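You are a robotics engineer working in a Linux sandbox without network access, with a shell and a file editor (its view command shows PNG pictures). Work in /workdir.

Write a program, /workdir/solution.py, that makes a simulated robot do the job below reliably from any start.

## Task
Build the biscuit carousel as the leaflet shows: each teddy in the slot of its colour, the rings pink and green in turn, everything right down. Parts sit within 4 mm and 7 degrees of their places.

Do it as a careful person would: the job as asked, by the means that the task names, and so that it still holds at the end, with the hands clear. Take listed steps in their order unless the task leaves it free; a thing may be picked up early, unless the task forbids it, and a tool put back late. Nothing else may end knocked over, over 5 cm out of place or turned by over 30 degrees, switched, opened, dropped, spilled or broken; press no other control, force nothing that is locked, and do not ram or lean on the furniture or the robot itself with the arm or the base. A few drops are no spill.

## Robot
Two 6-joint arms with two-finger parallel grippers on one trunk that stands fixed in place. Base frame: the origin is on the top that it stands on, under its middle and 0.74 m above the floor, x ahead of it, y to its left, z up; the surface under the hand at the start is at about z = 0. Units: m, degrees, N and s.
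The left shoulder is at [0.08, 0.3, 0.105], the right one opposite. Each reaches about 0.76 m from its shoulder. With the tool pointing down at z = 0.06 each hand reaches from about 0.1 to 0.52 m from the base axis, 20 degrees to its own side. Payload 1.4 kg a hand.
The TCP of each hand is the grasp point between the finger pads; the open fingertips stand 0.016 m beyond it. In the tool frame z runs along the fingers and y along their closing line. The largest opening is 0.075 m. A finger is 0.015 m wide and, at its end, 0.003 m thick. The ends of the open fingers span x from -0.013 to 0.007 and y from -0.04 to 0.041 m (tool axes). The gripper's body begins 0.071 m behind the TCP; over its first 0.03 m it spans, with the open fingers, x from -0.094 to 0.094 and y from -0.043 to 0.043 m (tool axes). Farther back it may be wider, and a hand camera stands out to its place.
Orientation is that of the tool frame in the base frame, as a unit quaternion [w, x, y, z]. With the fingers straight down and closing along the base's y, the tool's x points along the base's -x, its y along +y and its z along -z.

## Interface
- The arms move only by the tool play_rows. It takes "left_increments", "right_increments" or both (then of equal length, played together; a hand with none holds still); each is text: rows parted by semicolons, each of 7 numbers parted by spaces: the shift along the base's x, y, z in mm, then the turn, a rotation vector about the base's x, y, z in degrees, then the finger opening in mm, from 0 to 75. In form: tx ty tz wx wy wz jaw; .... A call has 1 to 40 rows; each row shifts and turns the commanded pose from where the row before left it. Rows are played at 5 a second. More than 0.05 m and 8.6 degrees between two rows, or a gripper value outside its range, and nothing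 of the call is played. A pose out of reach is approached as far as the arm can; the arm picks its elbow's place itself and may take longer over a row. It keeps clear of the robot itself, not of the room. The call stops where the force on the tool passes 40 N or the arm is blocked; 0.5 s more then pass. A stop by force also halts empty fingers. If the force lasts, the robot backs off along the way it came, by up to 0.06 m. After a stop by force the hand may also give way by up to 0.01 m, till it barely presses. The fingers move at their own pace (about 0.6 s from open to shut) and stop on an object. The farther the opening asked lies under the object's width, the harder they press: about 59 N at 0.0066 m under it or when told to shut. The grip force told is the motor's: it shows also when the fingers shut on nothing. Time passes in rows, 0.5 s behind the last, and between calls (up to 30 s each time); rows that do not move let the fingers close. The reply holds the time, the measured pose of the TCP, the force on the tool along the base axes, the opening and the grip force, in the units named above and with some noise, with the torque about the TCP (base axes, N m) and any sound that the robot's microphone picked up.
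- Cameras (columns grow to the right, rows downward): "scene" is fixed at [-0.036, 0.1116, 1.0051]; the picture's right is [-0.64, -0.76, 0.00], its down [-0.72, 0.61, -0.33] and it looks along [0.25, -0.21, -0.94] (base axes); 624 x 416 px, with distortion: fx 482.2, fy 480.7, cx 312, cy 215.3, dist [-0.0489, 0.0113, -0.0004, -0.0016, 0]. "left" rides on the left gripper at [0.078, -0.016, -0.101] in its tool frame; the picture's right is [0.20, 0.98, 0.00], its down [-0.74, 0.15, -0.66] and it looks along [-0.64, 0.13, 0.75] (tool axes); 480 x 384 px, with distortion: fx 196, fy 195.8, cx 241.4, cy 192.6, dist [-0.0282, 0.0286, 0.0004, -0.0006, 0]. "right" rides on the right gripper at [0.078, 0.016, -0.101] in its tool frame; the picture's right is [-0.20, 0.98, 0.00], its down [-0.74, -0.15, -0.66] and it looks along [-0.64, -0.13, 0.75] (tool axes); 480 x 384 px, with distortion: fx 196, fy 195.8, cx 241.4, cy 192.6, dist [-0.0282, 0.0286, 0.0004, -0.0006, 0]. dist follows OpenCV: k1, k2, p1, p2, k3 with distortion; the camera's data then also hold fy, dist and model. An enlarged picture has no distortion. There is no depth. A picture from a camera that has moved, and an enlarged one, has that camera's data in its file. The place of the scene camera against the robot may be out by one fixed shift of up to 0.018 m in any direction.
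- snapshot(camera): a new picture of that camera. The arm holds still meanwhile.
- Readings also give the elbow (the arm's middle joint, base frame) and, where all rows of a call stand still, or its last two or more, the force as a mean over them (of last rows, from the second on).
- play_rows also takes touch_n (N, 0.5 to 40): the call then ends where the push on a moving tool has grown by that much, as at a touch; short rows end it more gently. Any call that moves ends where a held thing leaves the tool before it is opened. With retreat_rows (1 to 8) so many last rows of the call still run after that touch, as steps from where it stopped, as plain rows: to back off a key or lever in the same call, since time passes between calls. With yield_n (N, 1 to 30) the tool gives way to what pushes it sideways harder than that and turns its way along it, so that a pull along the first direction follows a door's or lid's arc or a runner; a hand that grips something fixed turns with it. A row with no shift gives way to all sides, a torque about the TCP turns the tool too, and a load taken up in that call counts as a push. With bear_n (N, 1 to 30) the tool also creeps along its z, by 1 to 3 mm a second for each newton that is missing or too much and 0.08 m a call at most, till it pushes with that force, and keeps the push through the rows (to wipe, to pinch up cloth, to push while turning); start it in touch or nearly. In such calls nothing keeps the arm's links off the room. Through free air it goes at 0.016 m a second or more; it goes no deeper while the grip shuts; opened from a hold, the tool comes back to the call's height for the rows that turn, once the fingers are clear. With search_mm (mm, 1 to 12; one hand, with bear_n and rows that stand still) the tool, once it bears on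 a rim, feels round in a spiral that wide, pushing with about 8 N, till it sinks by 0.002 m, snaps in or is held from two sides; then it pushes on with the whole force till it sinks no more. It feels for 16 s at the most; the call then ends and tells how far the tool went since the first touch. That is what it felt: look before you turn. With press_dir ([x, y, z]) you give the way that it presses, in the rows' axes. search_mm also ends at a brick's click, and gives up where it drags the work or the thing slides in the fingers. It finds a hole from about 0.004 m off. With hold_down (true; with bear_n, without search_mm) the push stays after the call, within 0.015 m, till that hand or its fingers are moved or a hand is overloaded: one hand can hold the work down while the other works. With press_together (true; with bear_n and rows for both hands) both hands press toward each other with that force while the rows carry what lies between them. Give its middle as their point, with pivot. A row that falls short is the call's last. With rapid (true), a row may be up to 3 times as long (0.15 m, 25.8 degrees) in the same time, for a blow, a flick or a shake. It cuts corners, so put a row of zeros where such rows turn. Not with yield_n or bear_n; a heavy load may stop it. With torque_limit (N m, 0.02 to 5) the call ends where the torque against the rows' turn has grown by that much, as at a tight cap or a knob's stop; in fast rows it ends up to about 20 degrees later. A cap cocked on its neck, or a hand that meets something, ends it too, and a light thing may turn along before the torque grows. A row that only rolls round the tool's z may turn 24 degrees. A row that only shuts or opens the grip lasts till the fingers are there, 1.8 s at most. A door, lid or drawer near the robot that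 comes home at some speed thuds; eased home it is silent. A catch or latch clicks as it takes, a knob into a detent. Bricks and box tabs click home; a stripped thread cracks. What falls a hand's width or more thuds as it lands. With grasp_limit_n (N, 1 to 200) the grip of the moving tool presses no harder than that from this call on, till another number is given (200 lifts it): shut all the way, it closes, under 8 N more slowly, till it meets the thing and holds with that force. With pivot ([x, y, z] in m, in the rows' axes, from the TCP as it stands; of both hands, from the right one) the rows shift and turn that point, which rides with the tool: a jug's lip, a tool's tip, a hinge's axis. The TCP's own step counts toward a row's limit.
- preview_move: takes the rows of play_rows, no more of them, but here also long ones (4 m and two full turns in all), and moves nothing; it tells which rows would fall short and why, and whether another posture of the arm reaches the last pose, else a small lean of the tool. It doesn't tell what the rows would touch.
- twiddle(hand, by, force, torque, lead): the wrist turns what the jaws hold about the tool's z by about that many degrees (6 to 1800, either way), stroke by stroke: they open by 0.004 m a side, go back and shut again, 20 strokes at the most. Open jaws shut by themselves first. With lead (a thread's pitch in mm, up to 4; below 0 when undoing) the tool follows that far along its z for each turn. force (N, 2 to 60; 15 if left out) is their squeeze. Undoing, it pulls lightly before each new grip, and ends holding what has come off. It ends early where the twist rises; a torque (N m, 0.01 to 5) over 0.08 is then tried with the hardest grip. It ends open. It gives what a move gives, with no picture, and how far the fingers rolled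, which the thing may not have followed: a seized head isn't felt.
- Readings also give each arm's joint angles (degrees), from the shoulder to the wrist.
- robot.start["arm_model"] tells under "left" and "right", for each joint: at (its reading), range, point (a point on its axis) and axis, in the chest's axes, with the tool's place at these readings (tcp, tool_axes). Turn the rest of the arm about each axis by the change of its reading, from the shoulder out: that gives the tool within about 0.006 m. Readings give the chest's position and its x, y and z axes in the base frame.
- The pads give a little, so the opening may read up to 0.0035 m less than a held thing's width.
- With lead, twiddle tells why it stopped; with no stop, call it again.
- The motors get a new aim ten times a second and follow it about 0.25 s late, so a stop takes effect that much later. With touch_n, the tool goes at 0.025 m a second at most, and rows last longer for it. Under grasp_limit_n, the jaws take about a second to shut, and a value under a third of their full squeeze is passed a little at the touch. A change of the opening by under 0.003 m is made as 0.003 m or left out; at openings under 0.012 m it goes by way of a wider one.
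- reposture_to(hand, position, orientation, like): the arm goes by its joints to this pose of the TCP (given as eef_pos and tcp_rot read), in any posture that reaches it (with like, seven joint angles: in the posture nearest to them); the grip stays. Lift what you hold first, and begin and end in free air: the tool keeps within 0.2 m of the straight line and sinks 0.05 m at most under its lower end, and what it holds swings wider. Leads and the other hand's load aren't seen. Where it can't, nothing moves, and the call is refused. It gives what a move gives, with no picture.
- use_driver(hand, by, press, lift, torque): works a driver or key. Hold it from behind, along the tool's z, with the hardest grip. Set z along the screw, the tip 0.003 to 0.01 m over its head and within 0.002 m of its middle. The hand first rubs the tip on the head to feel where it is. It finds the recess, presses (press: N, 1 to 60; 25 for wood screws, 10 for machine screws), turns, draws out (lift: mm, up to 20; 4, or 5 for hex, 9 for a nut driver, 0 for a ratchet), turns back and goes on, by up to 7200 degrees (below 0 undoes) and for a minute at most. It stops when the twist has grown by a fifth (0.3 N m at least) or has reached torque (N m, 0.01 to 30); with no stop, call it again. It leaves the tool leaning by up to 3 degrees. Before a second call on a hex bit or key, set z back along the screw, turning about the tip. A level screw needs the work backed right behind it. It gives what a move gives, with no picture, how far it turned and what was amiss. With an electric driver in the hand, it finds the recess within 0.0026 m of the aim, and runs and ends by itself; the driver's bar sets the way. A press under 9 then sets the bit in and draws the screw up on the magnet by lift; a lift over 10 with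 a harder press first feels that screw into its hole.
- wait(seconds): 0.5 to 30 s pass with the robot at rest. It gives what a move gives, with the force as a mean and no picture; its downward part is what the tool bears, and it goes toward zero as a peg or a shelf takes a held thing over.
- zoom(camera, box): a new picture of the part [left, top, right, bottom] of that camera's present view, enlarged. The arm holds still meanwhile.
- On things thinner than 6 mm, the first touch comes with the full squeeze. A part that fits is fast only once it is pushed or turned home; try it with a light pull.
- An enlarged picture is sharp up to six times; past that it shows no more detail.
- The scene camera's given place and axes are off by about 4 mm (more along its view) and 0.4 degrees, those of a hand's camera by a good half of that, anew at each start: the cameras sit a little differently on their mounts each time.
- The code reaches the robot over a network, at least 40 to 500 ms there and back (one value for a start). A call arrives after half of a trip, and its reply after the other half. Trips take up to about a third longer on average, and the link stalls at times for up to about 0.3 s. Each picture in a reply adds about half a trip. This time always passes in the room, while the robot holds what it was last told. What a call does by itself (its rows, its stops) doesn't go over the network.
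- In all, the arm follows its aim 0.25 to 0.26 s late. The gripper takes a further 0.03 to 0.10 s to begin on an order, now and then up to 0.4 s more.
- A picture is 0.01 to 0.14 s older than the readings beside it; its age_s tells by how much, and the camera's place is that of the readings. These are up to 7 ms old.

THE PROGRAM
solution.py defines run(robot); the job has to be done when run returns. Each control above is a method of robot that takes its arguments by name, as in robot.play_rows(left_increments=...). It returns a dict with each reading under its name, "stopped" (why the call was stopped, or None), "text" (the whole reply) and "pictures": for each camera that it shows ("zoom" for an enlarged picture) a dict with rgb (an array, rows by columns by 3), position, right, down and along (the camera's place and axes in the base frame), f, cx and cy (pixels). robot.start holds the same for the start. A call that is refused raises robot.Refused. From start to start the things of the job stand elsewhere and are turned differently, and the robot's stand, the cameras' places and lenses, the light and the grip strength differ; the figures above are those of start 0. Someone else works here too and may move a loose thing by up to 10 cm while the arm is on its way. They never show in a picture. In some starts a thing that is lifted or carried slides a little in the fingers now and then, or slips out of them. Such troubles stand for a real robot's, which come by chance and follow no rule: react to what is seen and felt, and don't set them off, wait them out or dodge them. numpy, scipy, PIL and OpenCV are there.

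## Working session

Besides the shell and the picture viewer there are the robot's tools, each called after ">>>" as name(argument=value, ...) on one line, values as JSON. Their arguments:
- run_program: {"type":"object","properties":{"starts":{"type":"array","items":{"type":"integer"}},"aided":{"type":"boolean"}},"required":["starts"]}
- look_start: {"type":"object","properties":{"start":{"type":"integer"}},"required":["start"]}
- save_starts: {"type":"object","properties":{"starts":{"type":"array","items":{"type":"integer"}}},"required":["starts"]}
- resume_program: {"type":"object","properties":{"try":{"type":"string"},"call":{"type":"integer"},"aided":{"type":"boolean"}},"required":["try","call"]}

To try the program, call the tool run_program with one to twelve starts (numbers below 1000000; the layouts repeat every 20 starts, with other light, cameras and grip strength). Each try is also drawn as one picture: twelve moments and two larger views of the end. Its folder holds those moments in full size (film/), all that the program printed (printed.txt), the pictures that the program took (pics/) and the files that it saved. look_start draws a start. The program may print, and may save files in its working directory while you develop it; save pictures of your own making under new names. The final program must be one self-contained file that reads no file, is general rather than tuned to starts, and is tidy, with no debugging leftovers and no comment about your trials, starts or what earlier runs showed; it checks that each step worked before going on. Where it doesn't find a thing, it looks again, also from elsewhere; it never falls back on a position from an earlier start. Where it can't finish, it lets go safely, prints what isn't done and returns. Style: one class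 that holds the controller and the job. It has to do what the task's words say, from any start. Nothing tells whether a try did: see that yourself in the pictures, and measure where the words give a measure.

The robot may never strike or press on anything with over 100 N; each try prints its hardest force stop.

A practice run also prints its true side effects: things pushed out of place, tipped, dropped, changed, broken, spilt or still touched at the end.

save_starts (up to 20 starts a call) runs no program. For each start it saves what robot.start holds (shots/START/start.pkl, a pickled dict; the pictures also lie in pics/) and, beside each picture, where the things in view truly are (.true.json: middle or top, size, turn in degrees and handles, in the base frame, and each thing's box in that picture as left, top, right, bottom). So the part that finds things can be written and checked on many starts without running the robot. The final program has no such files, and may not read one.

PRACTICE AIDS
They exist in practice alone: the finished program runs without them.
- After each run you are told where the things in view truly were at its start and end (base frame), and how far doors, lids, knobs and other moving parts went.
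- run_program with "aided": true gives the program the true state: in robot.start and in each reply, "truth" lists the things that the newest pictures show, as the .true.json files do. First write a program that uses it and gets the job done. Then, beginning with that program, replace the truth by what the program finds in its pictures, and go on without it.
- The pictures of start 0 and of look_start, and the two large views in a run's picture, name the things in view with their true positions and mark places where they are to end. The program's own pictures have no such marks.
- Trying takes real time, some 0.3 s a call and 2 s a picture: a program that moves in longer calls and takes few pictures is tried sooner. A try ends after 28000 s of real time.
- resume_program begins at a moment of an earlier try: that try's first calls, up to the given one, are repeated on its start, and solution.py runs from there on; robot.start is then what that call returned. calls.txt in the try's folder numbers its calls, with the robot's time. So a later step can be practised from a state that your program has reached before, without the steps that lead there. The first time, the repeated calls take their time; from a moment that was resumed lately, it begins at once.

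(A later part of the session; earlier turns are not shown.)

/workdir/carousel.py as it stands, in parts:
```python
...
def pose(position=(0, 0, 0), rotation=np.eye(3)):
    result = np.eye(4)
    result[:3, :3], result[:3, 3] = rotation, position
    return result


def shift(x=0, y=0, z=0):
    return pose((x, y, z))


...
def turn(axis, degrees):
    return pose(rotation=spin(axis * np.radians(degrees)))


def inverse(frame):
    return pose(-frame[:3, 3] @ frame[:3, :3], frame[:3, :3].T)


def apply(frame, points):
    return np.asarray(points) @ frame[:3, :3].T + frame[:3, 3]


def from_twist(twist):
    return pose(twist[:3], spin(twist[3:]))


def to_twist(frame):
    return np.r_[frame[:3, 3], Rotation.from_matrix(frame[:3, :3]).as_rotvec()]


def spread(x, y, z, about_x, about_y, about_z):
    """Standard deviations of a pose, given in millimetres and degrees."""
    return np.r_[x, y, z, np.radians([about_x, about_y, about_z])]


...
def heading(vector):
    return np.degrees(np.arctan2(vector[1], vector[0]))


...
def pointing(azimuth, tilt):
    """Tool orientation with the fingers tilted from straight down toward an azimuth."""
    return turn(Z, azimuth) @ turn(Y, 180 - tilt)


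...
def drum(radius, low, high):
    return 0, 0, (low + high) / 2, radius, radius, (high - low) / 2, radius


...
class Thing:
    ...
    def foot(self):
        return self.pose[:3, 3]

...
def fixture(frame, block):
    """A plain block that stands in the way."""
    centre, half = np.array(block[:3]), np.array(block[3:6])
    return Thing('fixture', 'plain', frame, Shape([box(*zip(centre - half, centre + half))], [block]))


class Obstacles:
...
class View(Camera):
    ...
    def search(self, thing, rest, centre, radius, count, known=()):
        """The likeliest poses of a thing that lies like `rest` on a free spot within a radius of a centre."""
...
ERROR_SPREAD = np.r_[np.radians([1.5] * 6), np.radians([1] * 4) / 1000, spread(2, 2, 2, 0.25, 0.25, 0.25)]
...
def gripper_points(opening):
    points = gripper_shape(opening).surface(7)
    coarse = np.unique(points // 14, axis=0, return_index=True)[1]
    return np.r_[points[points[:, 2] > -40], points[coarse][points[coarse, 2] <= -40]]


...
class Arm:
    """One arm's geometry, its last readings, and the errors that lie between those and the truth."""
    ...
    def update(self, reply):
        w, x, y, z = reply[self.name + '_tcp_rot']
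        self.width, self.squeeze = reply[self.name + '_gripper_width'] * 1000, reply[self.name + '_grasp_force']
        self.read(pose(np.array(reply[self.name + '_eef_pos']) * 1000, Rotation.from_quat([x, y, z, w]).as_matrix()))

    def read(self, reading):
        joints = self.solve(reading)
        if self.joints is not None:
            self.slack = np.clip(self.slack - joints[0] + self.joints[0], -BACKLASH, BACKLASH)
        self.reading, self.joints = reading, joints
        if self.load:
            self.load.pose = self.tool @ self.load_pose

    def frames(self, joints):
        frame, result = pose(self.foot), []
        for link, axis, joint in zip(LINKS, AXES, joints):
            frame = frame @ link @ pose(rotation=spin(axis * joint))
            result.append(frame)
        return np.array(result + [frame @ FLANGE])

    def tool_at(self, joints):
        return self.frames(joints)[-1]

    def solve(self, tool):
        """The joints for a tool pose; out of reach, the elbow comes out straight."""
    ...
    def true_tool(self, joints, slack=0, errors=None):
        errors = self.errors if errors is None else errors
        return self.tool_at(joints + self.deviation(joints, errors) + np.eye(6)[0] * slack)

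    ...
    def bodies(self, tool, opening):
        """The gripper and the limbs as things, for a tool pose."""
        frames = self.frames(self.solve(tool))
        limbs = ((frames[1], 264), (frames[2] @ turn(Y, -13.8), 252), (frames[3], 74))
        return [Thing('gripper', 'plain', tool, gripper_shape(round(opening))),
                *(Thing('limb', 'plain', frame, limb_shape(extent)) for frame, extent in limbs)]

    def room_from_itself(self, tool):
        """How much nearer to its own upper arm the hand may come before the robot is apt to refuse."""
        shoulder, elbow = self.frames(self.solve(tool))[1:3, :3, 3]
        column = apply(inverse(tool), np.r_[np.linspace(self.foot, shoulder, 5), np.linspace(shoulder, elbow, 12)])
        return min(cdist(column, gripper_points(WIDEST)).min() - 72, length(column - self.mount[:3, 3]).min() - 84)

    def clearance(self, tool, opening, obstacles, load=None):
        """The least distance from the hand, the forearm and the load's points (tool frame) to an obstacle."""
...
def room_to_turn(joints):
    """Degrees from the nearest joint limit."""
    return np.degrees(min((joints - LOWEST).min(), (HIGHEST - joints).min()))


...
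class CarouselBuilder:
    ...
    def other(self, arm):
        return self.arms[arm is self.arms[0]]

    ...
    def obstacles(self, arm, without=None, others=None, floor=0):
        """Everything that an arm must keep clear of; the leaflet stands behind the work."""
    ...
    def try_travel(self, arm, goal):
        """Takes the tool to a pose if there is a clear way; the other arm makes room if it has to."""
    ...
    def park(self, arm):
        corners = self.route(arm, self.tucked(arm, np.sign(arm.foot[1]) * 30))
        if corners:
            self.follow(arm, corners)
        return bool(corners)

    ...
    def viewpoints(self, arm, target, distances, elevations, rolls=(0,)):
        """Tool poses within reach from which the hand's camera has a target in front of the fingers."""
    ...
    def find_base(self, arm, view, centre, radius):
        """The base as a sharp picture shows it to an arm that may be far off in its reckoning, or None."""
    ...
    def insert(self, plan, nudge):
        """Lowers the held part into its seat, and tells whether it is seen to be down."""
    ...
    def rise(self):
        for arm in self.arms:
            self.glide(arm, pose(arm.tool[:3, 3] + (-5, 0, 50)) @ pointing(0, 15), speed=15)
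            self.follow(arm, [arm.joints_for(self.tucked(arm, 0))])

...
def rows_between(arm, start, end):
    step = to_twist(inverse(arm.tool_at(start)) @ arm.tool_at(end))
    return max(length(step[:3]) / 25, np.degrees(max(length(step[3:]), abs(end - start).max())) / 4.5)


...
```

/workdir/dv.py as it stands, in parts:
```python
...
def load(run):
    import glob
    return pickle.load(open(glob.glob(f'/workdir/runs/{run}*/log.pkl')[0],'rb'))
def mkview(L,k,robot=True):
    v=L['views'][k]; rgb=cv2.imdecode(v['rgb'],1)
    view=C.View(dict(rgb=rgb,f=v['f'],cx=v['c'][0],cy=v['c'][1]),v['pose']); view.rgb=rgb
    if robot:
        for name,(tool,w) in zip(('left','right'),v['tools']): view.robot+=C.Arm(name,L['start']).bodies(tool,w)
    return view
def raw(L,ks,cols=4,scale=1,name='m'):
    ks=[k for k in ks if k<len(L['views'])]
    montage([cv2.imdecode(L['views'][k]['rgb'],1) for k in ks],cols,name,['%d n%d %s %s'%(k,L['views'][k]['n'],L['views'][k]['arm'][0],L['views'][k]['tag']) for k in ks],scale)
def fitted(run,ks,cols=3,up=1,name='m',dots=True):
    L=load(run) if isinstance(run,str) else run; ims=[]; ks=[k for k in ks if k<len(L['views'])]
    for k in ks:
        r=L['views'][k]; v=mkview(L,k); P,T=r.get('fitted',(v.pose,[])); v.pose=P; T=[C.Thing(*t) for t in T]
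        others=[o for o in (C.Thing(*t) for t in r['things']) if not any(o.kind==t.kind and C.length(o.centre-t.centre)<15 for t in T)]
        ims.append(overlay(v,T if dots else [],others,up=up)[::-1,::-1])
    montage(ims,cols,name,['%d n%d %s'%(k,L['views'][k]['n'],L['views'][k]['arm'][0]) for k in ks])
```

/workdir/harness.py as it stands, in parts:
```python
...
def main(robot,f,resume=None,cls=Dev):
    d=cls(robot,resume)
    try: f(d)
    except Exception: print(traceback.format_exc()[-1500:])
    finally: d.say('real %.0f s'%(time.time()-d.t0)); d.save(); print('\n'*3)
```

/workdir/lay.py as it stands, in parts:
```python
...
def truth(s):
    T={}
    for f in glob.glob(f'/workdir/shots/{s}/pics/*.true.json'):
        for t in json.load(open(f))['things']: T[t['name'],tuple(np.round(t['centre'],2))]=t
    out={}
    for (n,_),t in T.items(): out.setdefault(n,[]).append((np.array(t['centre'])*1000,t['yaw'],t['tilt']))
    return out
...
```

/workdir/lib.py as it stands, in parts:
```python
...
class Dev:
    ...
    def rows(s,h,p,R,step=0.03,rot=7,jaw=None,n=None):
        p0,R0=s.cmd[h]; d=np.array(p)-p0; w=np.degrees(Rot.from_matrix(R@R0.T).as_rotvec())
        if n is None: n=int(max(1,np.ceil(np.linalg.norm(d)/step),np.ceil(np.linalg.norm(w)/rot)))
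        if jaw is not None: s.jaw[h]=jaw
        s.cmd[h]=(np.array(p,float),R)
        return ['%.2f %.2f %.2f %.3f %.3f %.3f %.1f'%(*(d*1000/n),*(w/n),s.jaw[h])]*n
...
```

```bash
cd /workdir; cut -c1-210 runs/025_start2/printed.txt | head -42 | tail -30; python3 -c "
import dv
L=dv.load('025_start2'); dv.fitted(L,[41,42,43,44,45,46],3,up=1)
"
```

```text
[68 t201]  locate v27 ring like 0.94 [ 309.4 -101.3   17.6] moved [ 1.   0.6 -0.5  0.1 -0.2  0. ] TRUE [ 311. -104.   16.] yaw -86.0 tilt 0
[71 t204]  locate v28 ring like 0.96 [ 309.1 -100.7   17. ] moved [-0.2  0.5 -0.6  0.   0.  -0. ] TRUE [ 311. -104.   16.] yaw -86.0 tilt 0
[77 t212]  held width 38.9 force 9.4 steps 5
[81 t218]  sight v29 ring 0.75/271 0.85/355; part [ 0.5  0.8 -0.4 -1.4  0.5 -0.3] base [ 0.3  1.2  0.3 -0.2  0.3  0.1] TRUE [ 349. -259.  153.] yaw -101.0 tilt 0
[81 t218]    above [ -2.    1.1 116.5]
[82 t220]   glide [ 1.8 -0.9 -6.5] miss [ 1.  -0.5 -0.2] F [1.2, -0.6, 1.1] sq 9.3
[84 t220]  sight v31 ring 0.74/268 0.87/348; part [ 0.3  0.5 -0.3  0.7  0.1  0.3] base [ 0.5  0.3  0.2 -0.2  0.4  0.1] TRUE [ 352. -260.  146.] yaw -101.0 tilt 1
[84 t220]    above [  0.5   0.7 110.1]
[85 t221]   glide [-0.4 -0.9 -3.1] miss [-0.1  0.9  0.8] F [0.7, 1.1, 0.7] sq 9.0
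[86 t223]   glide [  0.3  -0.9 -18.7] miss [ 1.  -0.6 -0.2] F [1.6, 1.9, 0.6] sq 9.3
[87 t228]   glide [ -0.9   0.7 -90.8] miss [ 6.8  0.7 10.7] F [-0.5, 0.4, 3.3] sq 8.7
[89 t228]  sight v33 ring 0.74/253 0.80/260; part [ 0.2 -0.2 -0.8  0.8  0.6  0.3] base [ 6.   1.3 -1.2 -0.3  0.3  0. ] TRUE [ 358. -260.   46.] yaw -100.0 tilt 2
[89 t228]    above [ 0.7 -0.6 10.7]
[92 t233]  sight v35 ring 0.74/264 0.85/351; part [-0.3 -0.1  0.6 -0.3 -0.1  0.4] base [ 6.2  1.1 -0.  -0.1  0.4  0.1] TRUE [ 357. -261.  149.] yaw -100.0 tilt 2
[92 t233]    above [  0.4  -0.8 113.4]
[93 t235]   glide [ 0.1  0.7 -3.3] miss [-0.6  0.3  0.4] F [-0.1, 0.0, -0.5] sq 9.3
[95 t235]  sight v37 ring 0.72/270 0.87/358; part [ 0.  -0.1 -0.5 -0.2  0.1  0.2] base [ 6.2  1.   0.3 -0.2  0.3 -0. ] TRUE [ 356. -260.  147.] yaw -100.0 tilt 0
[95 t235]    above [ -0.9   0.2 110.6]
[96 t236]   glide [ 2.1 -0.9 -3.6] miss [ 0.7 -0.6 -0.5] F [0.8, 0.1, 1.0] sq 9.2
[97 t238]   glide [ -2.1   1.4 -17.6] miss [ 0.   1.4 -0.4] F [1.7, -0.6, 1.1] sq 8.8
[98 t244]   glide [ -0.   -1.4 -90.7] miss [ 5.6  1.8 10. ] F [-1.1, 0.5, 4.4] sq 8.6
[100 t244]  sight v39 ring 0.77/250 0.77/262; part [ 0.4  0.  -1.   0.8 -0.4 -0.1] base [11.   2.9 -1.2  0.   0.3  0.3] TRUE [ 362. -259.   45.] yaw -100.0 tilt 2
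[100 t244]    above [ 0.1 -0.1 10.2]
[103 t248]  sight v41 ring 0.72/269 0.86/350; part [-0.5 -0.1  1.2 -0.4  0.6  1.2] base [11.4  2.8 -0.  -0.2  0.3  0.1] TRUE [ 361. -259.  149.] yaw -100.0 tilt 2
[103 t248]    above [ -0.1   0.1 113.1]
[104 t250]   glide [ 0.7  0.1 -3. ] miss [ 0.4 -0.3  0.8] F [-1.8, -1.1, -1.8] sq 8.7
[106 t250]  sight v43 ring 0.74/265 0.86/360; part [ 0.1  0.1 -0.5 -0.1 -0.1 -0.1] base [11.2  2.3  0.  -0.2  0.4  0.1] TRUE [ 362. -259.  147.] yaw -100.0 tilt 1
[106 t250]    above [  0.2   0.1 111.1]
[107 t252]   glide [ 2.4  2.3 -4.1] miss [-0.2 -0.1 -2. ] F [0.5, -0.7, 0.6] sq 8.7
[108 t253]   glide [ -2.3  -2.3 -16. ] miss [0.7 1.1 1. ] F [2.4, 0.5, 0.7] sq 8.8
```

View /workdir/v/m.png

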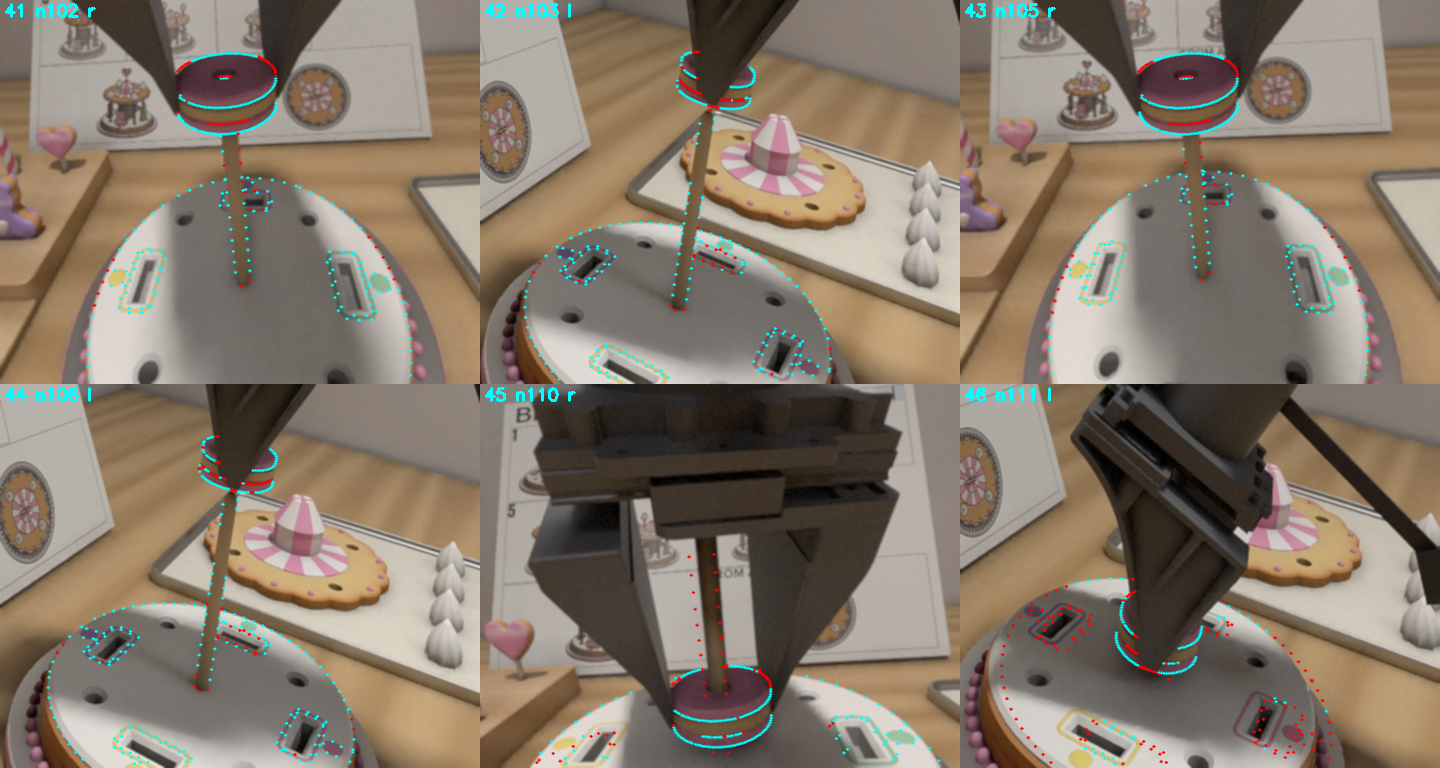

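```bash
cd /workdir; cat > solution.py <<'E'
import sys; sys.path.insert(0,'/workdir')
from harness import *
import re
def go(d):
    d.rise(); d.surveyed=True; rng=np.random.default_rng(1); S=[]; R=d.robot.r
    for it in range(14):
        w=d.arms[it%2]; a=d.other(w); d.park(a)
        T=list(d.viewpoints(w,np.array([350,rng.uniform(-200,100),100]),(290,370,460),(22,35,50)))
        T=[t for t in T if t[2,3]>170 and w.clearance(t,75,d.obstacles(w,floor=150))>30]
        for k in rng.permutation(len(T)):
            try:
                if d.try_travel(w,T[k]): break
            except Trouble: pass
        ob=Obstacles(w.bodies(w.tool,75)); n=0
        for tr in range(3000):
            q1=a.solve(pose((rng.uniform(150,450),rng.uniform(-250,250),rng.uniform(30,300)))@pointing(rng.uniform(-130,130),rng.uniform(0,60)))
            if room_to_turn(q1)<3 or a.clearance(a.tool_at(q1),75,ob)>0: continue
            cnt=min(40,max(int(rows_between(a,a.joints,q1)*1.5),10)); path=np.linspace(a.joints,q1,400)
            cl=[]; 
            for i in range(0,400,8):
                cl.append(a.clearance(a.tool_at(path[i]),75,ob))
                if cl[-1]<75: break
            i0=max(i-8,0); path=np.r_[np.linspace(a.joints,path[i0],15)[1:],path[i0+6::6][:26]]
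            if min(a.room_from_itself(a.tool_at(q)) for q in path[::2])<5 or min(a.clearance(a.tool_at(q),75,Obstacles([fixture(shift(),drum(70,0,1000))])) for q in path[::2])<10: continue
            last=a.command; rows=[]
            for q in path:
                c=a.tool_at(q); st=np.r_[c[:3,3]-last[:3,3],np.degrees(to_twist(c@inverse(last))[3:])]; last=c; rows.append(' '.join('%.3f'%v for v in (*st,75)))
            try: r=R.preview_move(**{a.name+'_increments':';'.join(rows)})
            except Exception as e: print('ref',str(e)[:100]); continue
            m=re.search(r'row (\d+)[^\n]*other arm',r['text'])
            S.append((a.name,path,w.joints,int(m.group(1)) if m else None,r['text'][:600])); n+=1
            if n>=14: break
        pickle.dump(S,open('arms.pkl','wb'))
    print(len(S),sum(s[3] is not None for s in S),S[0][4])
def run(robot): main(robot,go)
E
```

```text
(no output)
```

>>> run_program(starts=[4], aided=true)

```text
start 4: the program ran to its end; ended at 217 s after 228 calls; force stops 0; side effects: none; picture: runs/026_start4/film.png
truly, at the start (base frame, m): carousel base middle [0.364, -0.054, 0.065], turned -89.0 degrees; carousel teddy middle [0.401, 0.175, 0.042], turned -90.0 degrees; striped sugar pole middle [0.466, 0.301, 0.067], turned -90.0 degrees; meringue middle [0.267, -0.217, 0.017], turned -87.0 degrees; carousel teddy middle [0.401, 0.295, 0.042], turned -90.0 degrees; striped sugar pole middle [0.466, 0.253, 0.067], turned -90.0 degrees; meringue middle [0.27, -0.267, 0.017], turned -87.0 degrees; carousel teddy middle [0.401, 0.115, 0.042], turned -90.0 degrees; striped sugar pole middle [0.466, 0.205, 0.067], turned -90.0 degrees; meringue middle [0.272, -0.317, 0.017], turned -87.0 degrees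; carousel teddy middle [0.401, 0.235, 0.042], turned -90.0 degrees; striped sugar pole middle [0.466, 0.157, 0.067], turned -90.0 degrees; meringue middle [0.275, -0.367, 0.017], turned -87.0 degrees; ring biscuit middle [0.315, 0.315, 0.016], turned 150.0 degrees; ring biscuit middle [0.331, 0.205, 0.016], turned -90.0 degrees; ring biscuit middle [0.331, 0.123, 0.016], turned -90.0 degrees
truly, at the end (base frame, m): carousel base middle [0.364, -0.054, 0.065], turned -89.0 degrees; carousel teddy middle [0.401, 0.175, 0.042], turned -90.0 degrees; striped sugar pole middle [0.466, 0.301, 0.067], turned -90.0 degrees; meringue middle [0.267, -0.217, 0.017], turned -87.0 degrees; carousel teddy middle [0.401, 0.295, 0.042], turned -90.0 degrees; striped sugar pole middle [0.466, 0.253, 0.067], turned -90.0 degrees; meringue middle [0.27, -0.267, 0.017], turned -87.0 degrees; carousel teddy middle [0.401, 0.115, 0.042], turned -90.0 degrees; striped sugar pole middle [0.466, 0.205, 0.067], turned -90.0 degrees; meringue middle [0.272, -0.317, 0.017], turned -87.0 degrees; carousel teddy middle [0.401, 0.235, 0.042], turned -90.0 degrees; striped sugar pole middle [0.466, 0.157, 0.067], turned -90.0 degrees; ring biscuit middle [0.315, 0.315, 0.016], turned 150.0 degrees; ring biscuit middle [0.331, 0.205, 0.016], turned -90.0 degrees; ring biscuit middle [0.331, 0.123, 0.016], turned -90.0 degrees; ring biscuit middle [0.275, 0.393, 0.008], turned 38.0 degrees
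196 109 right hand would fall short: row 30, 31, 32, 33, 34, 35, 36 (row 30: the arm would meet the other arm; short by 0.011 m and 1.0 degrees; no clear posture reaches the last pose from here; it does with the tool turned by [29.0, 9.0, 0.0] degrees about the base axes)
[32 t213] real 177 s
```

```bash
cd /workdir; export OMP_NUM_THREADS=1; cat > an7.py <<'E'
import pickle,numpy as np,dv
from carousel import *
S=pickle.load(open('runs/026_start4/arms.pkl','rb')); st=pickle.load(open('shots/4/start.pkl','rb')); A={n:Arm(n,st) for n in('left','right')}
names=['upper','fore','wrist','motor','body','fing','cam']
def groups(a,q):
    f=a.frames(q); T=f[-1]; P=gripper_points(75); p=f[:,:3,3]
    return [np.linspace(p[1],p[2],12),np.linspace(p[2],p[3],12),np.linspace(p[3],p[4],4),apply(T,np.linspace((-44,0,-166),(-44,0,-92),5)),apply(T,P[(P[:,2]<=-55)&(P[:,2]>-93)]),apply(T,P[P[:,2]>-55]),apply(T,a.mount[:3,3])[None]]
def feats(n,q,qw):
    a=A[n]; w=A['left' if n=='right' else 'right']; G,H=groups(a,q),groups(w,qw)
    M=np.array([[cdist(g,h).min() for h in H] for g in G]); return np.minimum(M,M.T), a.clearance(a.tool_at(q),75,Obstacles(w.bodies(w.tool_at(qw),75)))
good=[];bad=[]
for n,path,qw,row,txt in S:
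    if row is None and 'would fall short' in txt: continue
    end=len(path) if row is None else row-1
    for q in path[max(end-8,0):end]: good.append(feats(n,q,qw))
    if row: bad.append(feats(n,path[row-1],qw))
print('clear at bad',np.sort([b[1] for b in bad]).round(0)[::-1][:40])
g=np.min([x[0] for x in good],0); print(names); print(g.round(0))
out={}
for M,c in bad:
    i,j=np.unravel_index((M-g).argmin(),M.shape); out.setdefault((names[i],names[j],round(g[i,j])),[]).append((round(M[i,j]),round(c)))
for k,v in out.items(): print(k,sorted(v)[::-1][:8])
E
python3 an7.py
```

```text
clear at bad [35. 34. 23. 22. 19. 13. 11. 10.  8.  7.  5.  4.  4.  3.  2.  1.  1.  0. -1. -1. -2. -3. -3. -3. -4. -4. -4. -5. -5. -5. -5. -5. -6. -6. -7. -7. -8. -8. -8. -8.]
['upper', 'fore', 'wrist', 'motor', 'body', 'fing', 'cam']
[[381. 276. 232. 190. 112. 107. 194.]
 [276. 188. 157. 100.  45.  39. 186.]
 [232. 157. 124.  95.  34.  36. 123.]
 [190. 100.  95.  61.   6.   1.  54.]
 [112.  45.  34.   6.   0.   0.  13.]
 [107.  39.  36.   1.   0.   0.   3.]
 [194. 186. 123.  54.  13.   3. 107.]]
('body', 'fing', 0) [(32, 4), (28, -10), (26, -6), (24, 4), (22, 0), (13, -15), (11, -10), (10, -5)]
('wrist', 'fing', 36) [(86, 34), (78, 22), (66, 3), (64, -10), (62, 11), (62, -3), (60, 2), (60, -8)]
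('fore', 'wrist', 157) [(153, -25), (149, -24)]
('wrist', 'motor', 95) [(90, -29), (88, -32)]
('motor', 'body', 6) [(2, -28), (1, -29)]
('fore', 'cam', 186) [(225, 19), (213, 13), (211, 7), (209, 10), (201, -8), (200, -5), (192, -14), (174, -34)]
('fore', 'body', 45) [(74, -3), (52, 1), (50, -11), (42, -30), (34, -24)]
('fore', 'fing', 39) [(50, -3), (50, -5), (49, -4), (46, -10), (44, -8), (42, -27), (40, -15), (39, -26)]
('fing', 'fing', 0) [(23, 1), (11, -7), (3, -20), (1, -22), (1, -27)]
('upper', 'cam', 194) [(227, 35), (210, -7), (208, -5), (205, 5), (203, 23), (195, -5), (193, 8), (189, -21)]
('upper', 'fore', 276) [(280, -11)]
('wrist', 'body', 34) [(26, -22), (23, -24)]
('wrist', 'wrist', 124) [(114, -35)]
('fore', 'motor', 100) [(105, -4), (104, -11), (93, -34), (89, -34)]
('body', 'body', 0) [(2, -27)]
('upper', 'fing', 107) [(118, -8)]
```

```bash
cd /workdir; export OMP_NUM_THREADS=1; python3 - <<'E'
import pickle,numpy as np,dv
from carousel import *
exec(open('an7.py').read().split('good=[]')[0])
for run in ('025_start0','025_start1'):
    L=dv.load(run); done=0
    for i,e in enumerate(L['log']):
        r=e['r']
        if 'out of reach' in r['text'] and done<2:
            done+=1
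            for a in A.values(): a.update(r)
            M,c=feats('right',A['right'].joints,A['left'].joints); print(run,i,'clear',c.round(),A['left'].reading[:3,3].round(),A['right'].reading[:3,3].round(),np.degrees(A['left'].joints).round(),np.degrees(A['right'].joints).round()); 
            if done==1: print(M.round())
E
cut -c1-200 runs/025_start0/printed.txt | grep stock | awk '{ if (NF>4) print }'; cut -c1-200 runs/025_start1/printed.txt | grep stock | awk '{ if (NF>4) print }'
```

```text
025_start0 98 clear 26.0 [200.  56. 254.] [167. -46.  68.] [-69. -31. 112.  46. -19. -12.] [ 63.  -9. 126.  43. -15. -35.]
[[563. 440. 395. 347. 285. 282. 437.]
 [440. 321. 250. 194. 120. 112. 251.]
 [395. 250. 250. 192. 120.  96. 225.]
 [347. 194. 192. 198. 137.  92. 208.]
 [285. 120. 120. 137. 109.  52. 153.]
 [282. 112.  96.  92.  52.  87. 160.]
 [437. 251. 225. 208. 153. 160. 329.]]
025_start0 107 clear 26.0 [204.  58. 253.] [146. -61.  78.] [-68. -31. 112.  45. -18. -11.] [ 71. -11. 125.  48.   6.  19.]
025_start1 60 clear 17.0 [322. 105. 255.] [241.  92.  85.] [-20. -14. 100.  52.  41.  34.] [ 56.   9. 114.  13. -30. -26.]
[[564. 398. 365. 305. 236. 227. 364.]
 [398. 324. 292. 230. 162. 145. 275.]
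 [365. 292. 276. 209. 151.  97. 229.]
 [305. 230. 209. 204. 142.  82. 185.]
 [236. 162. 151. 142.  87.  26. 123.]
 [227. 145.  97.  82.  26.  62. 121.]
 [364. 275. 229. 185. 123. 121. 302.]]
025_start1 65 clear 3.0 [321. 105. 256.] [240.  93. 104.] [-20. -14. 100.  52.  41.  34.] [ 57.   9. 110.  19. -29. -26.]
[42 t128] stock v16 yellow teddy 0.74 [357. 184.   7.]; pink teddy 0.74 [355. 123.   7.]; red pole 0.73 [426. 248.   8.]; red pole 0.70 [422. 201.   8.]; red pole 0.66 [420. 153.   8.]; pink heart 0.7
[44 t137] stock v17 pink roof 0.93 [ 349. -350.    4.]; pale meringue 0.90 [ 225. -428.    4.]; pale meringue 0.89 [ 224. -377.    4.];
[46 t140] stock v18 purple teddy 0.71 [361.  59.   7.]; green teddy 0.75 [364. 242.   6.]; pink ring 0.96 [245. 285.   8.]; pink ring 0.87 [285.  57.   7.]; green ring 0.75 [292. 150.   3.]; pale meri
[48 t147] stock v19 pink ring 0.86 [160. -40.   1.]; green ring 0.65 [ 73. 159.   4.];
[105 t303] stock v40 red pole 0.60 [426. 103.   8.];
[42 t143] stock v16 purple teddy 0.66 [398.  52.   5.]; yellow teddy 0.72 [402. 174.   8.]; pink teddy 0.74 [400. 113.   6.]; green teddy 0.69 [406. 235.   5.]; pink ring 0.89 [327.  63.   3.]; green 
[44 t153] stock v17 pink roof 0.93 [ 367. -363.    4.]; pale meringue 0.84 [ 234. -424.    4.];
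[46 t157] stock v18 pink ring 0.93 [239.  91.   5.]; pink ring 0.89 [303. 264.   5.];
[50 t168] stock v20 pale meringue 0.70 [282. 539.   4.];
[53 t181] stock v21 pale meringue 0.78 [ 241. -388.    4.];
[58 t198] stock v23 green ring 0.75 [178. 261.   0.];
```

```bash
cd /workdir; grep stock runs/025_start1/printed.txt | head -3 | cut -c1-420; grep stock runs/025_start2/printed.txt | awk '{ if (NF>4) print }' | cut -c1-420; python3 -c "
import dv,cv2,numpy as np
L=dv.load('025_start0'); dv.fitted(L,[16,18,24],3,name='a')
L=dv.load('025_start1'); dv.fitted(L,[17,20,21],3,name='b')
cv2.imwrite('v/m.png',np.vstack([cv2.imread('v/a.png'),cv2.imread('v/b.png')]))
"
```

```text
[42 t143] stock v16 purple teddy 0.66 [398.  52.   5.]; yellow teddy 0.72 [402. 174.   8.]; pink teddy 0.74 [400. 113.   6.]; green teddy 0.69 [406. 235.   5.]; pink ring 0.89 [327.  63.   3.]; green ring 0.97 [331. 146.   2.]; red pole 0.78 [469. 238.   8.]; red pole 0.75 [464. 142.   8.]; red pole 0.74 [466. 190.   8.]; red pole 0.60 [469.  89.   8.]; pink heart 0.78 [461.  43.   6.]; pale meringue 0.71 [569. -48. 
[44 t153] stock v17 pink roof 0.93 [ 367. -363.    4.]; pale meringue 0.84 [ 234. -424.    4.];
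[46 t157] stock v18 pink ring 0.93 [239.  91.   5.]; pink ring 0.89 [303. 264.   5.];
[45 t139] stock v17 yellow teddy 0.73 [399.  24.   6.]; pink teddy 0.71 [397. -36.   7.]; green teddy 0.73 [401.  85.   5.]; pink ring 0.84 [ 305. -107.    4.]; green ring 0.78 [330.  -9.   0.]; red pole 0.81 [462.  44.   8.]; red pole 0.70 [467.  90.   8.]; red pole 0.68 [481.  33.   8.]; pink heart 0.76 [ 462. -106.    5.]; pale meringue 0.68 [ 523. -137.    3.];
[47 t147] stock v18 pink roof 0.90 [ 368. -507.    5.]; pale meringue 0.92 [ 243. -538.    5.]; pale meringue 0.88 [ 242. -486.    4.]; pale meringue 0.74 [ 244. -587.    4.];
[49 t151] stock v19 purple teddy 0.70 [398. -98.   9.]; pink ring 0.88 [219. -66.   4.]; pink ring 0.87 [340.  86.   6.];
[60 t181] stock v24 green ring 0.89 [180.  86.   5.];
[62 t186] stock v25 red pole 0.76 [470.  -2.   8.];
```

View /workdir/v/m.png

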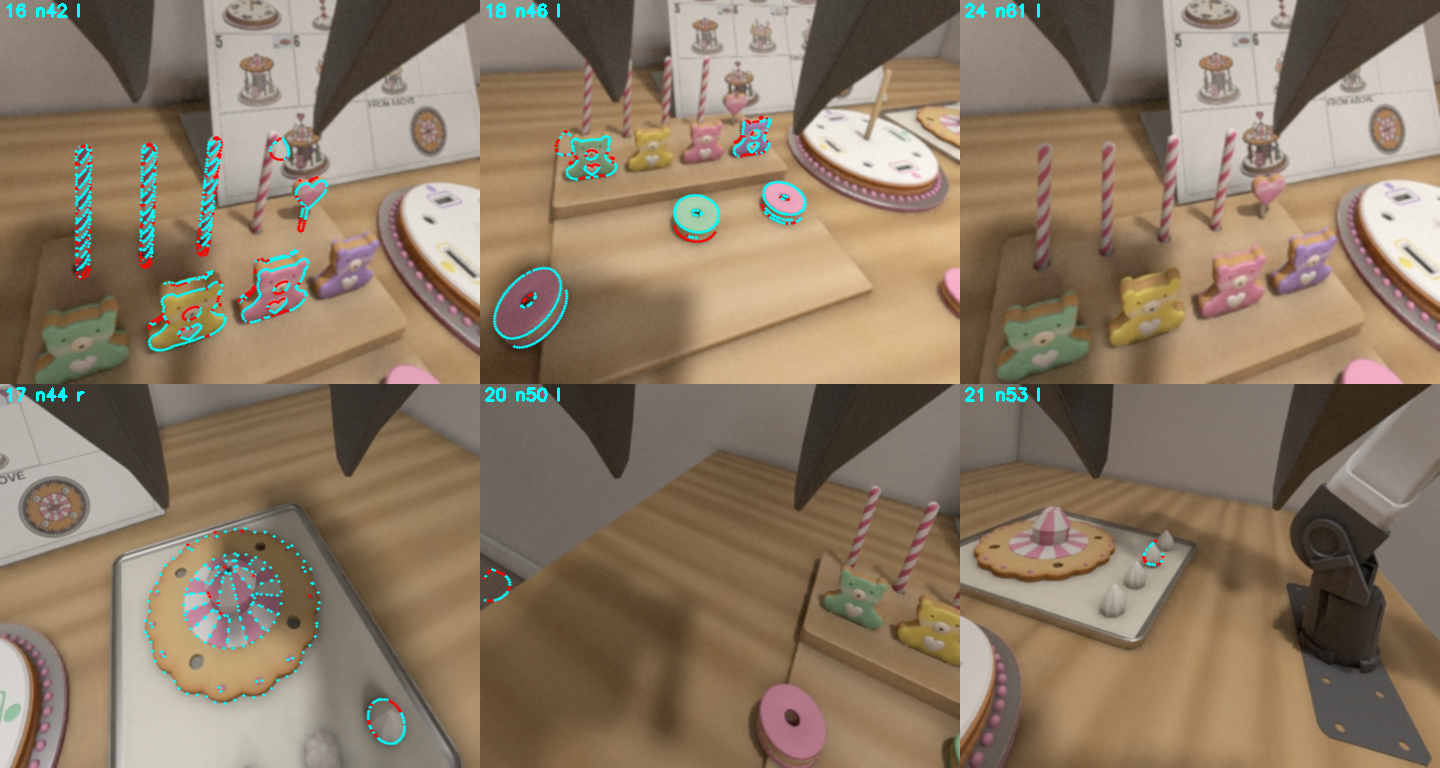

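```bash
cd /workdir; export OMP_NUM_THREADS=1; cat > an8.py <<'E'
import pickle,numpy as np,dv,glob,sys,lay
from carousel import *
for run in sys.argv[1:]:
    f=sorted(glob.glob(f'runs/{run}*/state_*.pkl'),key=lambda p:int(p.split('_')[-1][:-4]))[0]; st=pickle.load(open(f,'rb')); n=int(f.split('start')[1].split('/')[0])
    t=lay.truth(n%20)['carousel base'][0]; b=st['base']; print(run,'base',b.foot.round(1),round(heading(b.pose[:3,0]),1),'true',t[0],t[1]+90)
    for a in st['arms']: print('  ',a.name,np.degrees(a.errors[:6]).round(2),(np.degrees(a.errors[6:10])*1000).round(2),a.errors[10:13].round(1),np.degrees(a.errors[13:]).round(2))
    L=dv.load(run); print('  ',[(v['arm'][0],np.degrees(v['joints']).round().astype(int).tolist()) for v in L['views'][:19]] if len(sys.argv)==2 else '')
E
python3 an8.py 025_start0 025_start2; python3 an8.py 025_start1;  python3 -c "
import dv,numpy as np
L=dv.load('025_start1'); print(L['start']['chest position'],L['start']['chest axes'], [j['point'] for j in L['start']['arm_model']['left']['joints']][:2] if 'joints' in L['start']['arm_model']['left'] else list(L['start']['arm_model']['left'])[:5]); dv.raw(L,range(16),4,0.6)"
```

```text
025_start0 base [ 345.8 -110.7    0. ] 1.0 true [ 342. -109.   65.] 1.0
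   left [-0.46  0.03 -2.03 -0.14 -1.7  -2.7 ] [ 0.49  3.83 -2.02 -0.84] [ 0.6  3.3 -2.3] [-0.2   0.16  0.01]
   right [ 0.06  0.14 -0.29  0.23  2.12  3.52] [-0.24 -2.42 -2.42 -1.83] [ 1.5 -0.3 -1.1] [-0.25 -0.08 -0.01]
   
025_start2 base [ 349.8 -261.     0. ] -2.3 true [ 352. -260.   65.] -2.0
   left [ 0.9   0.93 -0.73  2.24  0.33 -0.41] [-1.52  0.89  0.54  0.57] [-1.4 -1.  -2. ] [-0.   -0.    0.05]
   right [ 0.55  0.02 -0.5   0.59  1.22 -0.91] [-1.5  -0.19 -0.87 -3.28] [ 0.2 -1.9 -0.5] [ 0.17 -0.22 -0.24]
   
025_start1 base [ 357. -115.    0.] -3.9 true [ 368. -104.   65.] -2.0
   left [-1.67 -0.08 -1.41  0.19 -0.23  2.88] [ 0.07  1.62  0.78 -0.94] [-1.5 -1.1 -0.3] [-0.01 -0.1   0.08]
   right [-2.49  0.22  0.09  4.11 -0.33 -2.13] [-1.43  0.83 -0.54 -1.21] [-0.  -1.8 -0.7] [-0.3  -0.08 -0.15]
   [('r', [36, 10, 76, 80, -2, -9]), ('l', [-55, 5, 78, 63, -6, -9]), ('l', [-43, -14, 109, 46, 20, 102]), ('l', [11, -52, 127, 75, 51, -26]), ('l', [-106, -48, 122, 70, -46, 29]), ('l', [-58, -1, 72, 83, -9, -113]), ('l', [-35, 25, 51, 82, 26, 46]), ('l', [-29, -8, 106, 43, 32, 30]), ('l', [-27, -24, 108, 59, 22, -60]), ('r', [30, -27, 88, 82, -1, 2]), ('r', [6, -47, 107, 81, -25, -112]), ('r', [80, -23, 113, 72, 47, 74]), ('r', [66, -41, 122, 57, 23, -52]), ('r', [25, -31, 109, 69, -1, 92]), ('r', [-1, -42, 124, 57, -34, -35]), ('r', [28, 13, 73, 77, -14, -46]), ('l', [-21, -6, 94, 65, 4, 4]), ('r', [-12, -4, 84, 82, 1, 2]), ('l', [-41, -36, 111, 77, -5, -14])]
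[0.0002, 0.0, 0.1052] [[1.0, 0.0, 0.0], [0.0, 1.0, 0.0], [0.0, 0.0, 1.0]] ['at', 'range', 'point', 'axis', 'slides']
```

View /workdir/v/m.png

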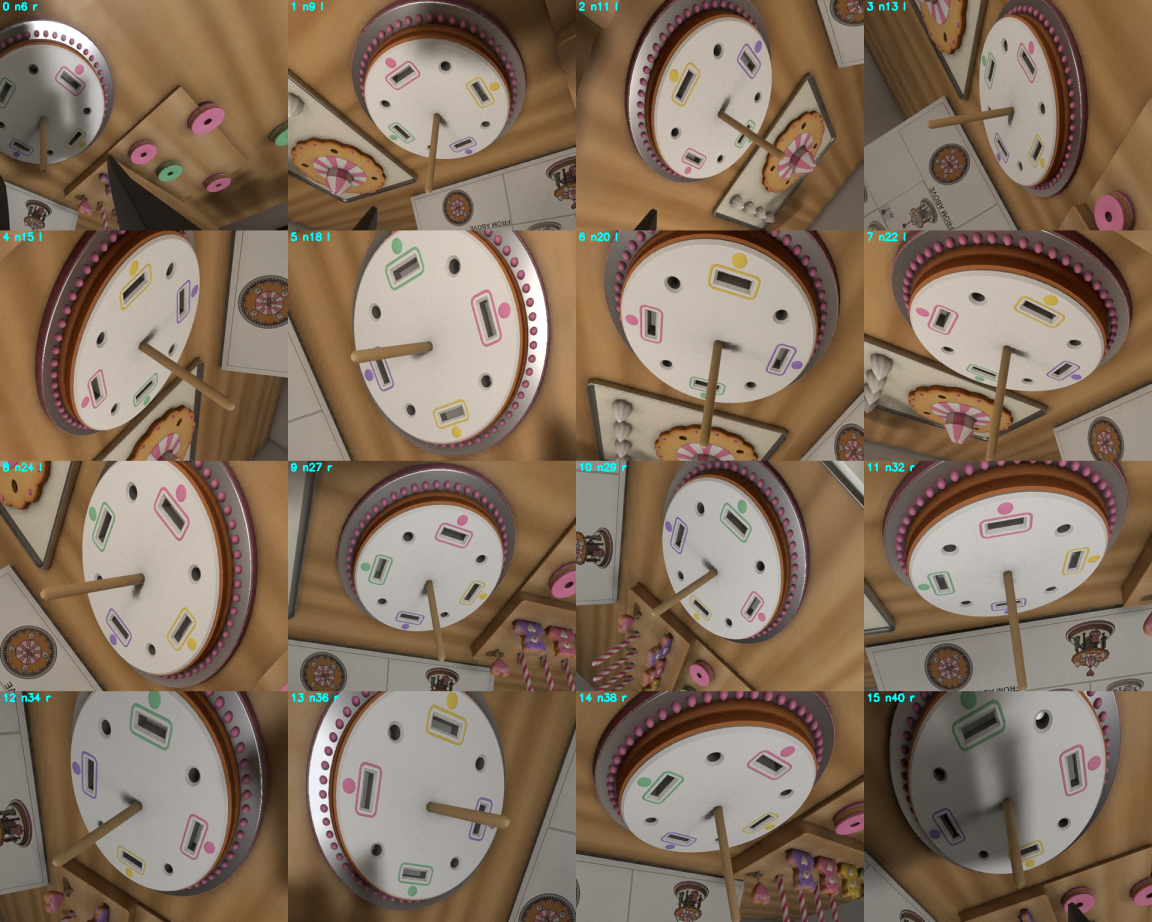

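```bash
cd /workdir; export OMP_NUM_THREADS=1; cat > an9.py <<'E'
import pickle,numpy as np,dv,glob,sys,lay,os
from carousel import *
def sightings(run):
    fn=f'v/sight_{run}.pkl'
    if os.path.exists(fn): return pickle.load(open(fn,'rb'))
    L=dv.load(run); d=CarouselBuilder(type('R',(),dict(start=L['start']))); out=[]
    n=int(run.split('start')[1]); t=lay.truth(n%20)['carousel base'][0]; true=shift(*t[0][:2])@turn(Z,t[1]+90)
    class No(Exception): pass
    def look(*a): raise No
    d.look=look
    for k,r in enumerate(L['views']):
        if r['radius'] not in (260,130,100,95): break
        v=dv.mkview(L,k); arm=d.arms[r['arm']=='right']
        try: s=d.find_base(arm,v,r['centre'],300 if k==0 else 130)
        except No: s=None
        if s: out.append((r['arm'],r['joints'],r['slack'],inverse(v.pose)@s[1],inverse(s[2])@s[1],s[3]))
    res=(L['start'],true,out); pickle.dump(res,open(fn,'wb')); return res
def solve(start,S,true=None,floor=(0.4,0.08),SP=ERROR_SPREAD):
    A={n:Arm(n,start) for n in('left','right')}
    W=[np.linalg.cholesky(np.linalg.inv(np.linalg.inv(s[5])+np.diag(spread(*[floor[0]]*3,*[floor[1]]*3)**2))).T for s in S]
    def res(x,raw=False):
        E=dict(zip(A,x[3:].reshape(2,-1)*SP)); base=shift(*x[:2])@turn(Z,x[2]) if true is None else true; m=[x[3:]]
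        for (n,q,sl,ic,f,_),w in zip(S,W):
            a=A[n]; cam=a.true_tool(q,sl,E[n])@a.mount@from_twist(E[n][10:]); tw=to_twist(f@inverse(cam@ic)@base@inverse(f)); m.append(np.r_[tw[:3],np.degrees(tw[3:])] if raw else w@tw)
        return m if raw else np.concatenate(m)
    r=least_squares(res,np.r_[350,-100,0,np.zeros(2*len(SP))]); return r,res(r.x,True)[1:]
if __name__=='__main__':
  for run in sys.argv[1:]:
    start,true,S=sightings(run)
    for T in (None,true):
        r,raw=solve(start,S,T); print(run,'cost',round(2*r.cost),r.x[:3].round(1),true[:2,3]); E=r.x[3:].reshape(2,-1)*ERROR_SPREAD
        for e in E: print('  ',np.degrees(e[:6]).round(2),(np.degrees(e[6:10])*1000).round(2),e[10:13].round(1),np.degrees(e[13:]).round(2))
        if len(sys.argv)==2 and T is None:
            for s,x in zip(S,raw): print('     ',s[0][0],x.round(1))
E
python3 an9.py 025_start1; python3 -c "
import pickle,numpy as np
for n in (0,1,2,4):
    s=pickle.load(open(f'shots/{n}/start.pkl','rb')); m=s['arm_model']['right']; print(np.round(m['point'],4)[:2].tolist(), s['chest position'])"
```

```text
025_start1 cost 268 [ 357.  -115.    -3.9] [ 368. -104.]
   [-1.67 -0.08 -1.41  0.19 -0.23  2.88] [ 0.07  1.62  0.78 -0.94] [-1.5 -1.1 -0.3] [-0.01 -0.1   0.08]
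   [-2.48  0.22  0.09  4.11 -0.33 -2.13] [-1.43  0.83 -0.54 -1.21] [-0.  -1.8 -0.7] [-0.3  -0.08 -0.15]
      r [ 0.7 -0.9  0.3 -0.2 -0.2 -0.2]
      l [-0.8 -0.6  0.6  0.  -0.3  0.1]
      l [ 0.3 -0.1 -0.7  0.2 -0.   0.1]
      l [ 0.9 -0.7 -0.2 -0.3 -0.3 -0. ]
      l [ 0.7 -0.4 -0.4 -0.2 -0.2 -0.1]
      l [-0.5  0.5 -0.6  0.1 -0.2  0.2]
      l [ 0.7  0.1  1.1  0.4 -0.1  0.2]
      l [-0.1  0.3 -0.3  0.2 -0.   0. ]
      l [ 0.4 -0.7 -0.6 -0.1 -0.1  0.1]
      r [-1.1  0.  -1.4  0.2 -0.2 -0.1]
      r [ 0.6 -0.8  1.1 -0.  -0.5 -0.5]
      r [ 1.5 -0.7 -0.2 -0.2 -0.7  0.4]
      r [-1.   1.6 -1.  -0.3 -0.1  0.3]
      r [ 1.   0.6 -0.6  0.1 -0.6 -0.2]
      r [ 0.7  1.1 -0.6  0.2  0.  -0.2]
      r [-0.  -0.1  0.9 -0.3 -0.  -0.2]
025_start1 cost 735 [  114.8  3134.4 -2101.4] [ 368. -104.]
   [ 0.09 -0.52 -0.85  0.1  -0.2   2.82] [ 0.85  1.14  0.5  -0.61] [-1.6 -0.1 -1.8] [-0.06 -0.08  0.11]
   [-2.07  3.42 -5.    5.04 -0.51 -3.33] [-8.13  6.69 -0.31 -4.54] [-2.2 -9.7  9.4] [-0.04  0.26  0.2 ]
[[0.06, -0.3, -0.0409], [0.08, -0.2998, 0.0]] [-0.0001, -0.0001, 0.1051]
[[0.06, -0.3, -0.0409], [0.08, -0.2998, 0.0]] [0.0002, 0.0, 0.1052]
[[0.06, -0.3, -0.0409], [0.08, -0.2998, 0.0]] [0.0, -0.0, 0.1051]
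[[0.06, -0.3, -0.0409], [0.08, -0.2998, 0.0]] [0.0001, 0.0001, 0.1052]
```

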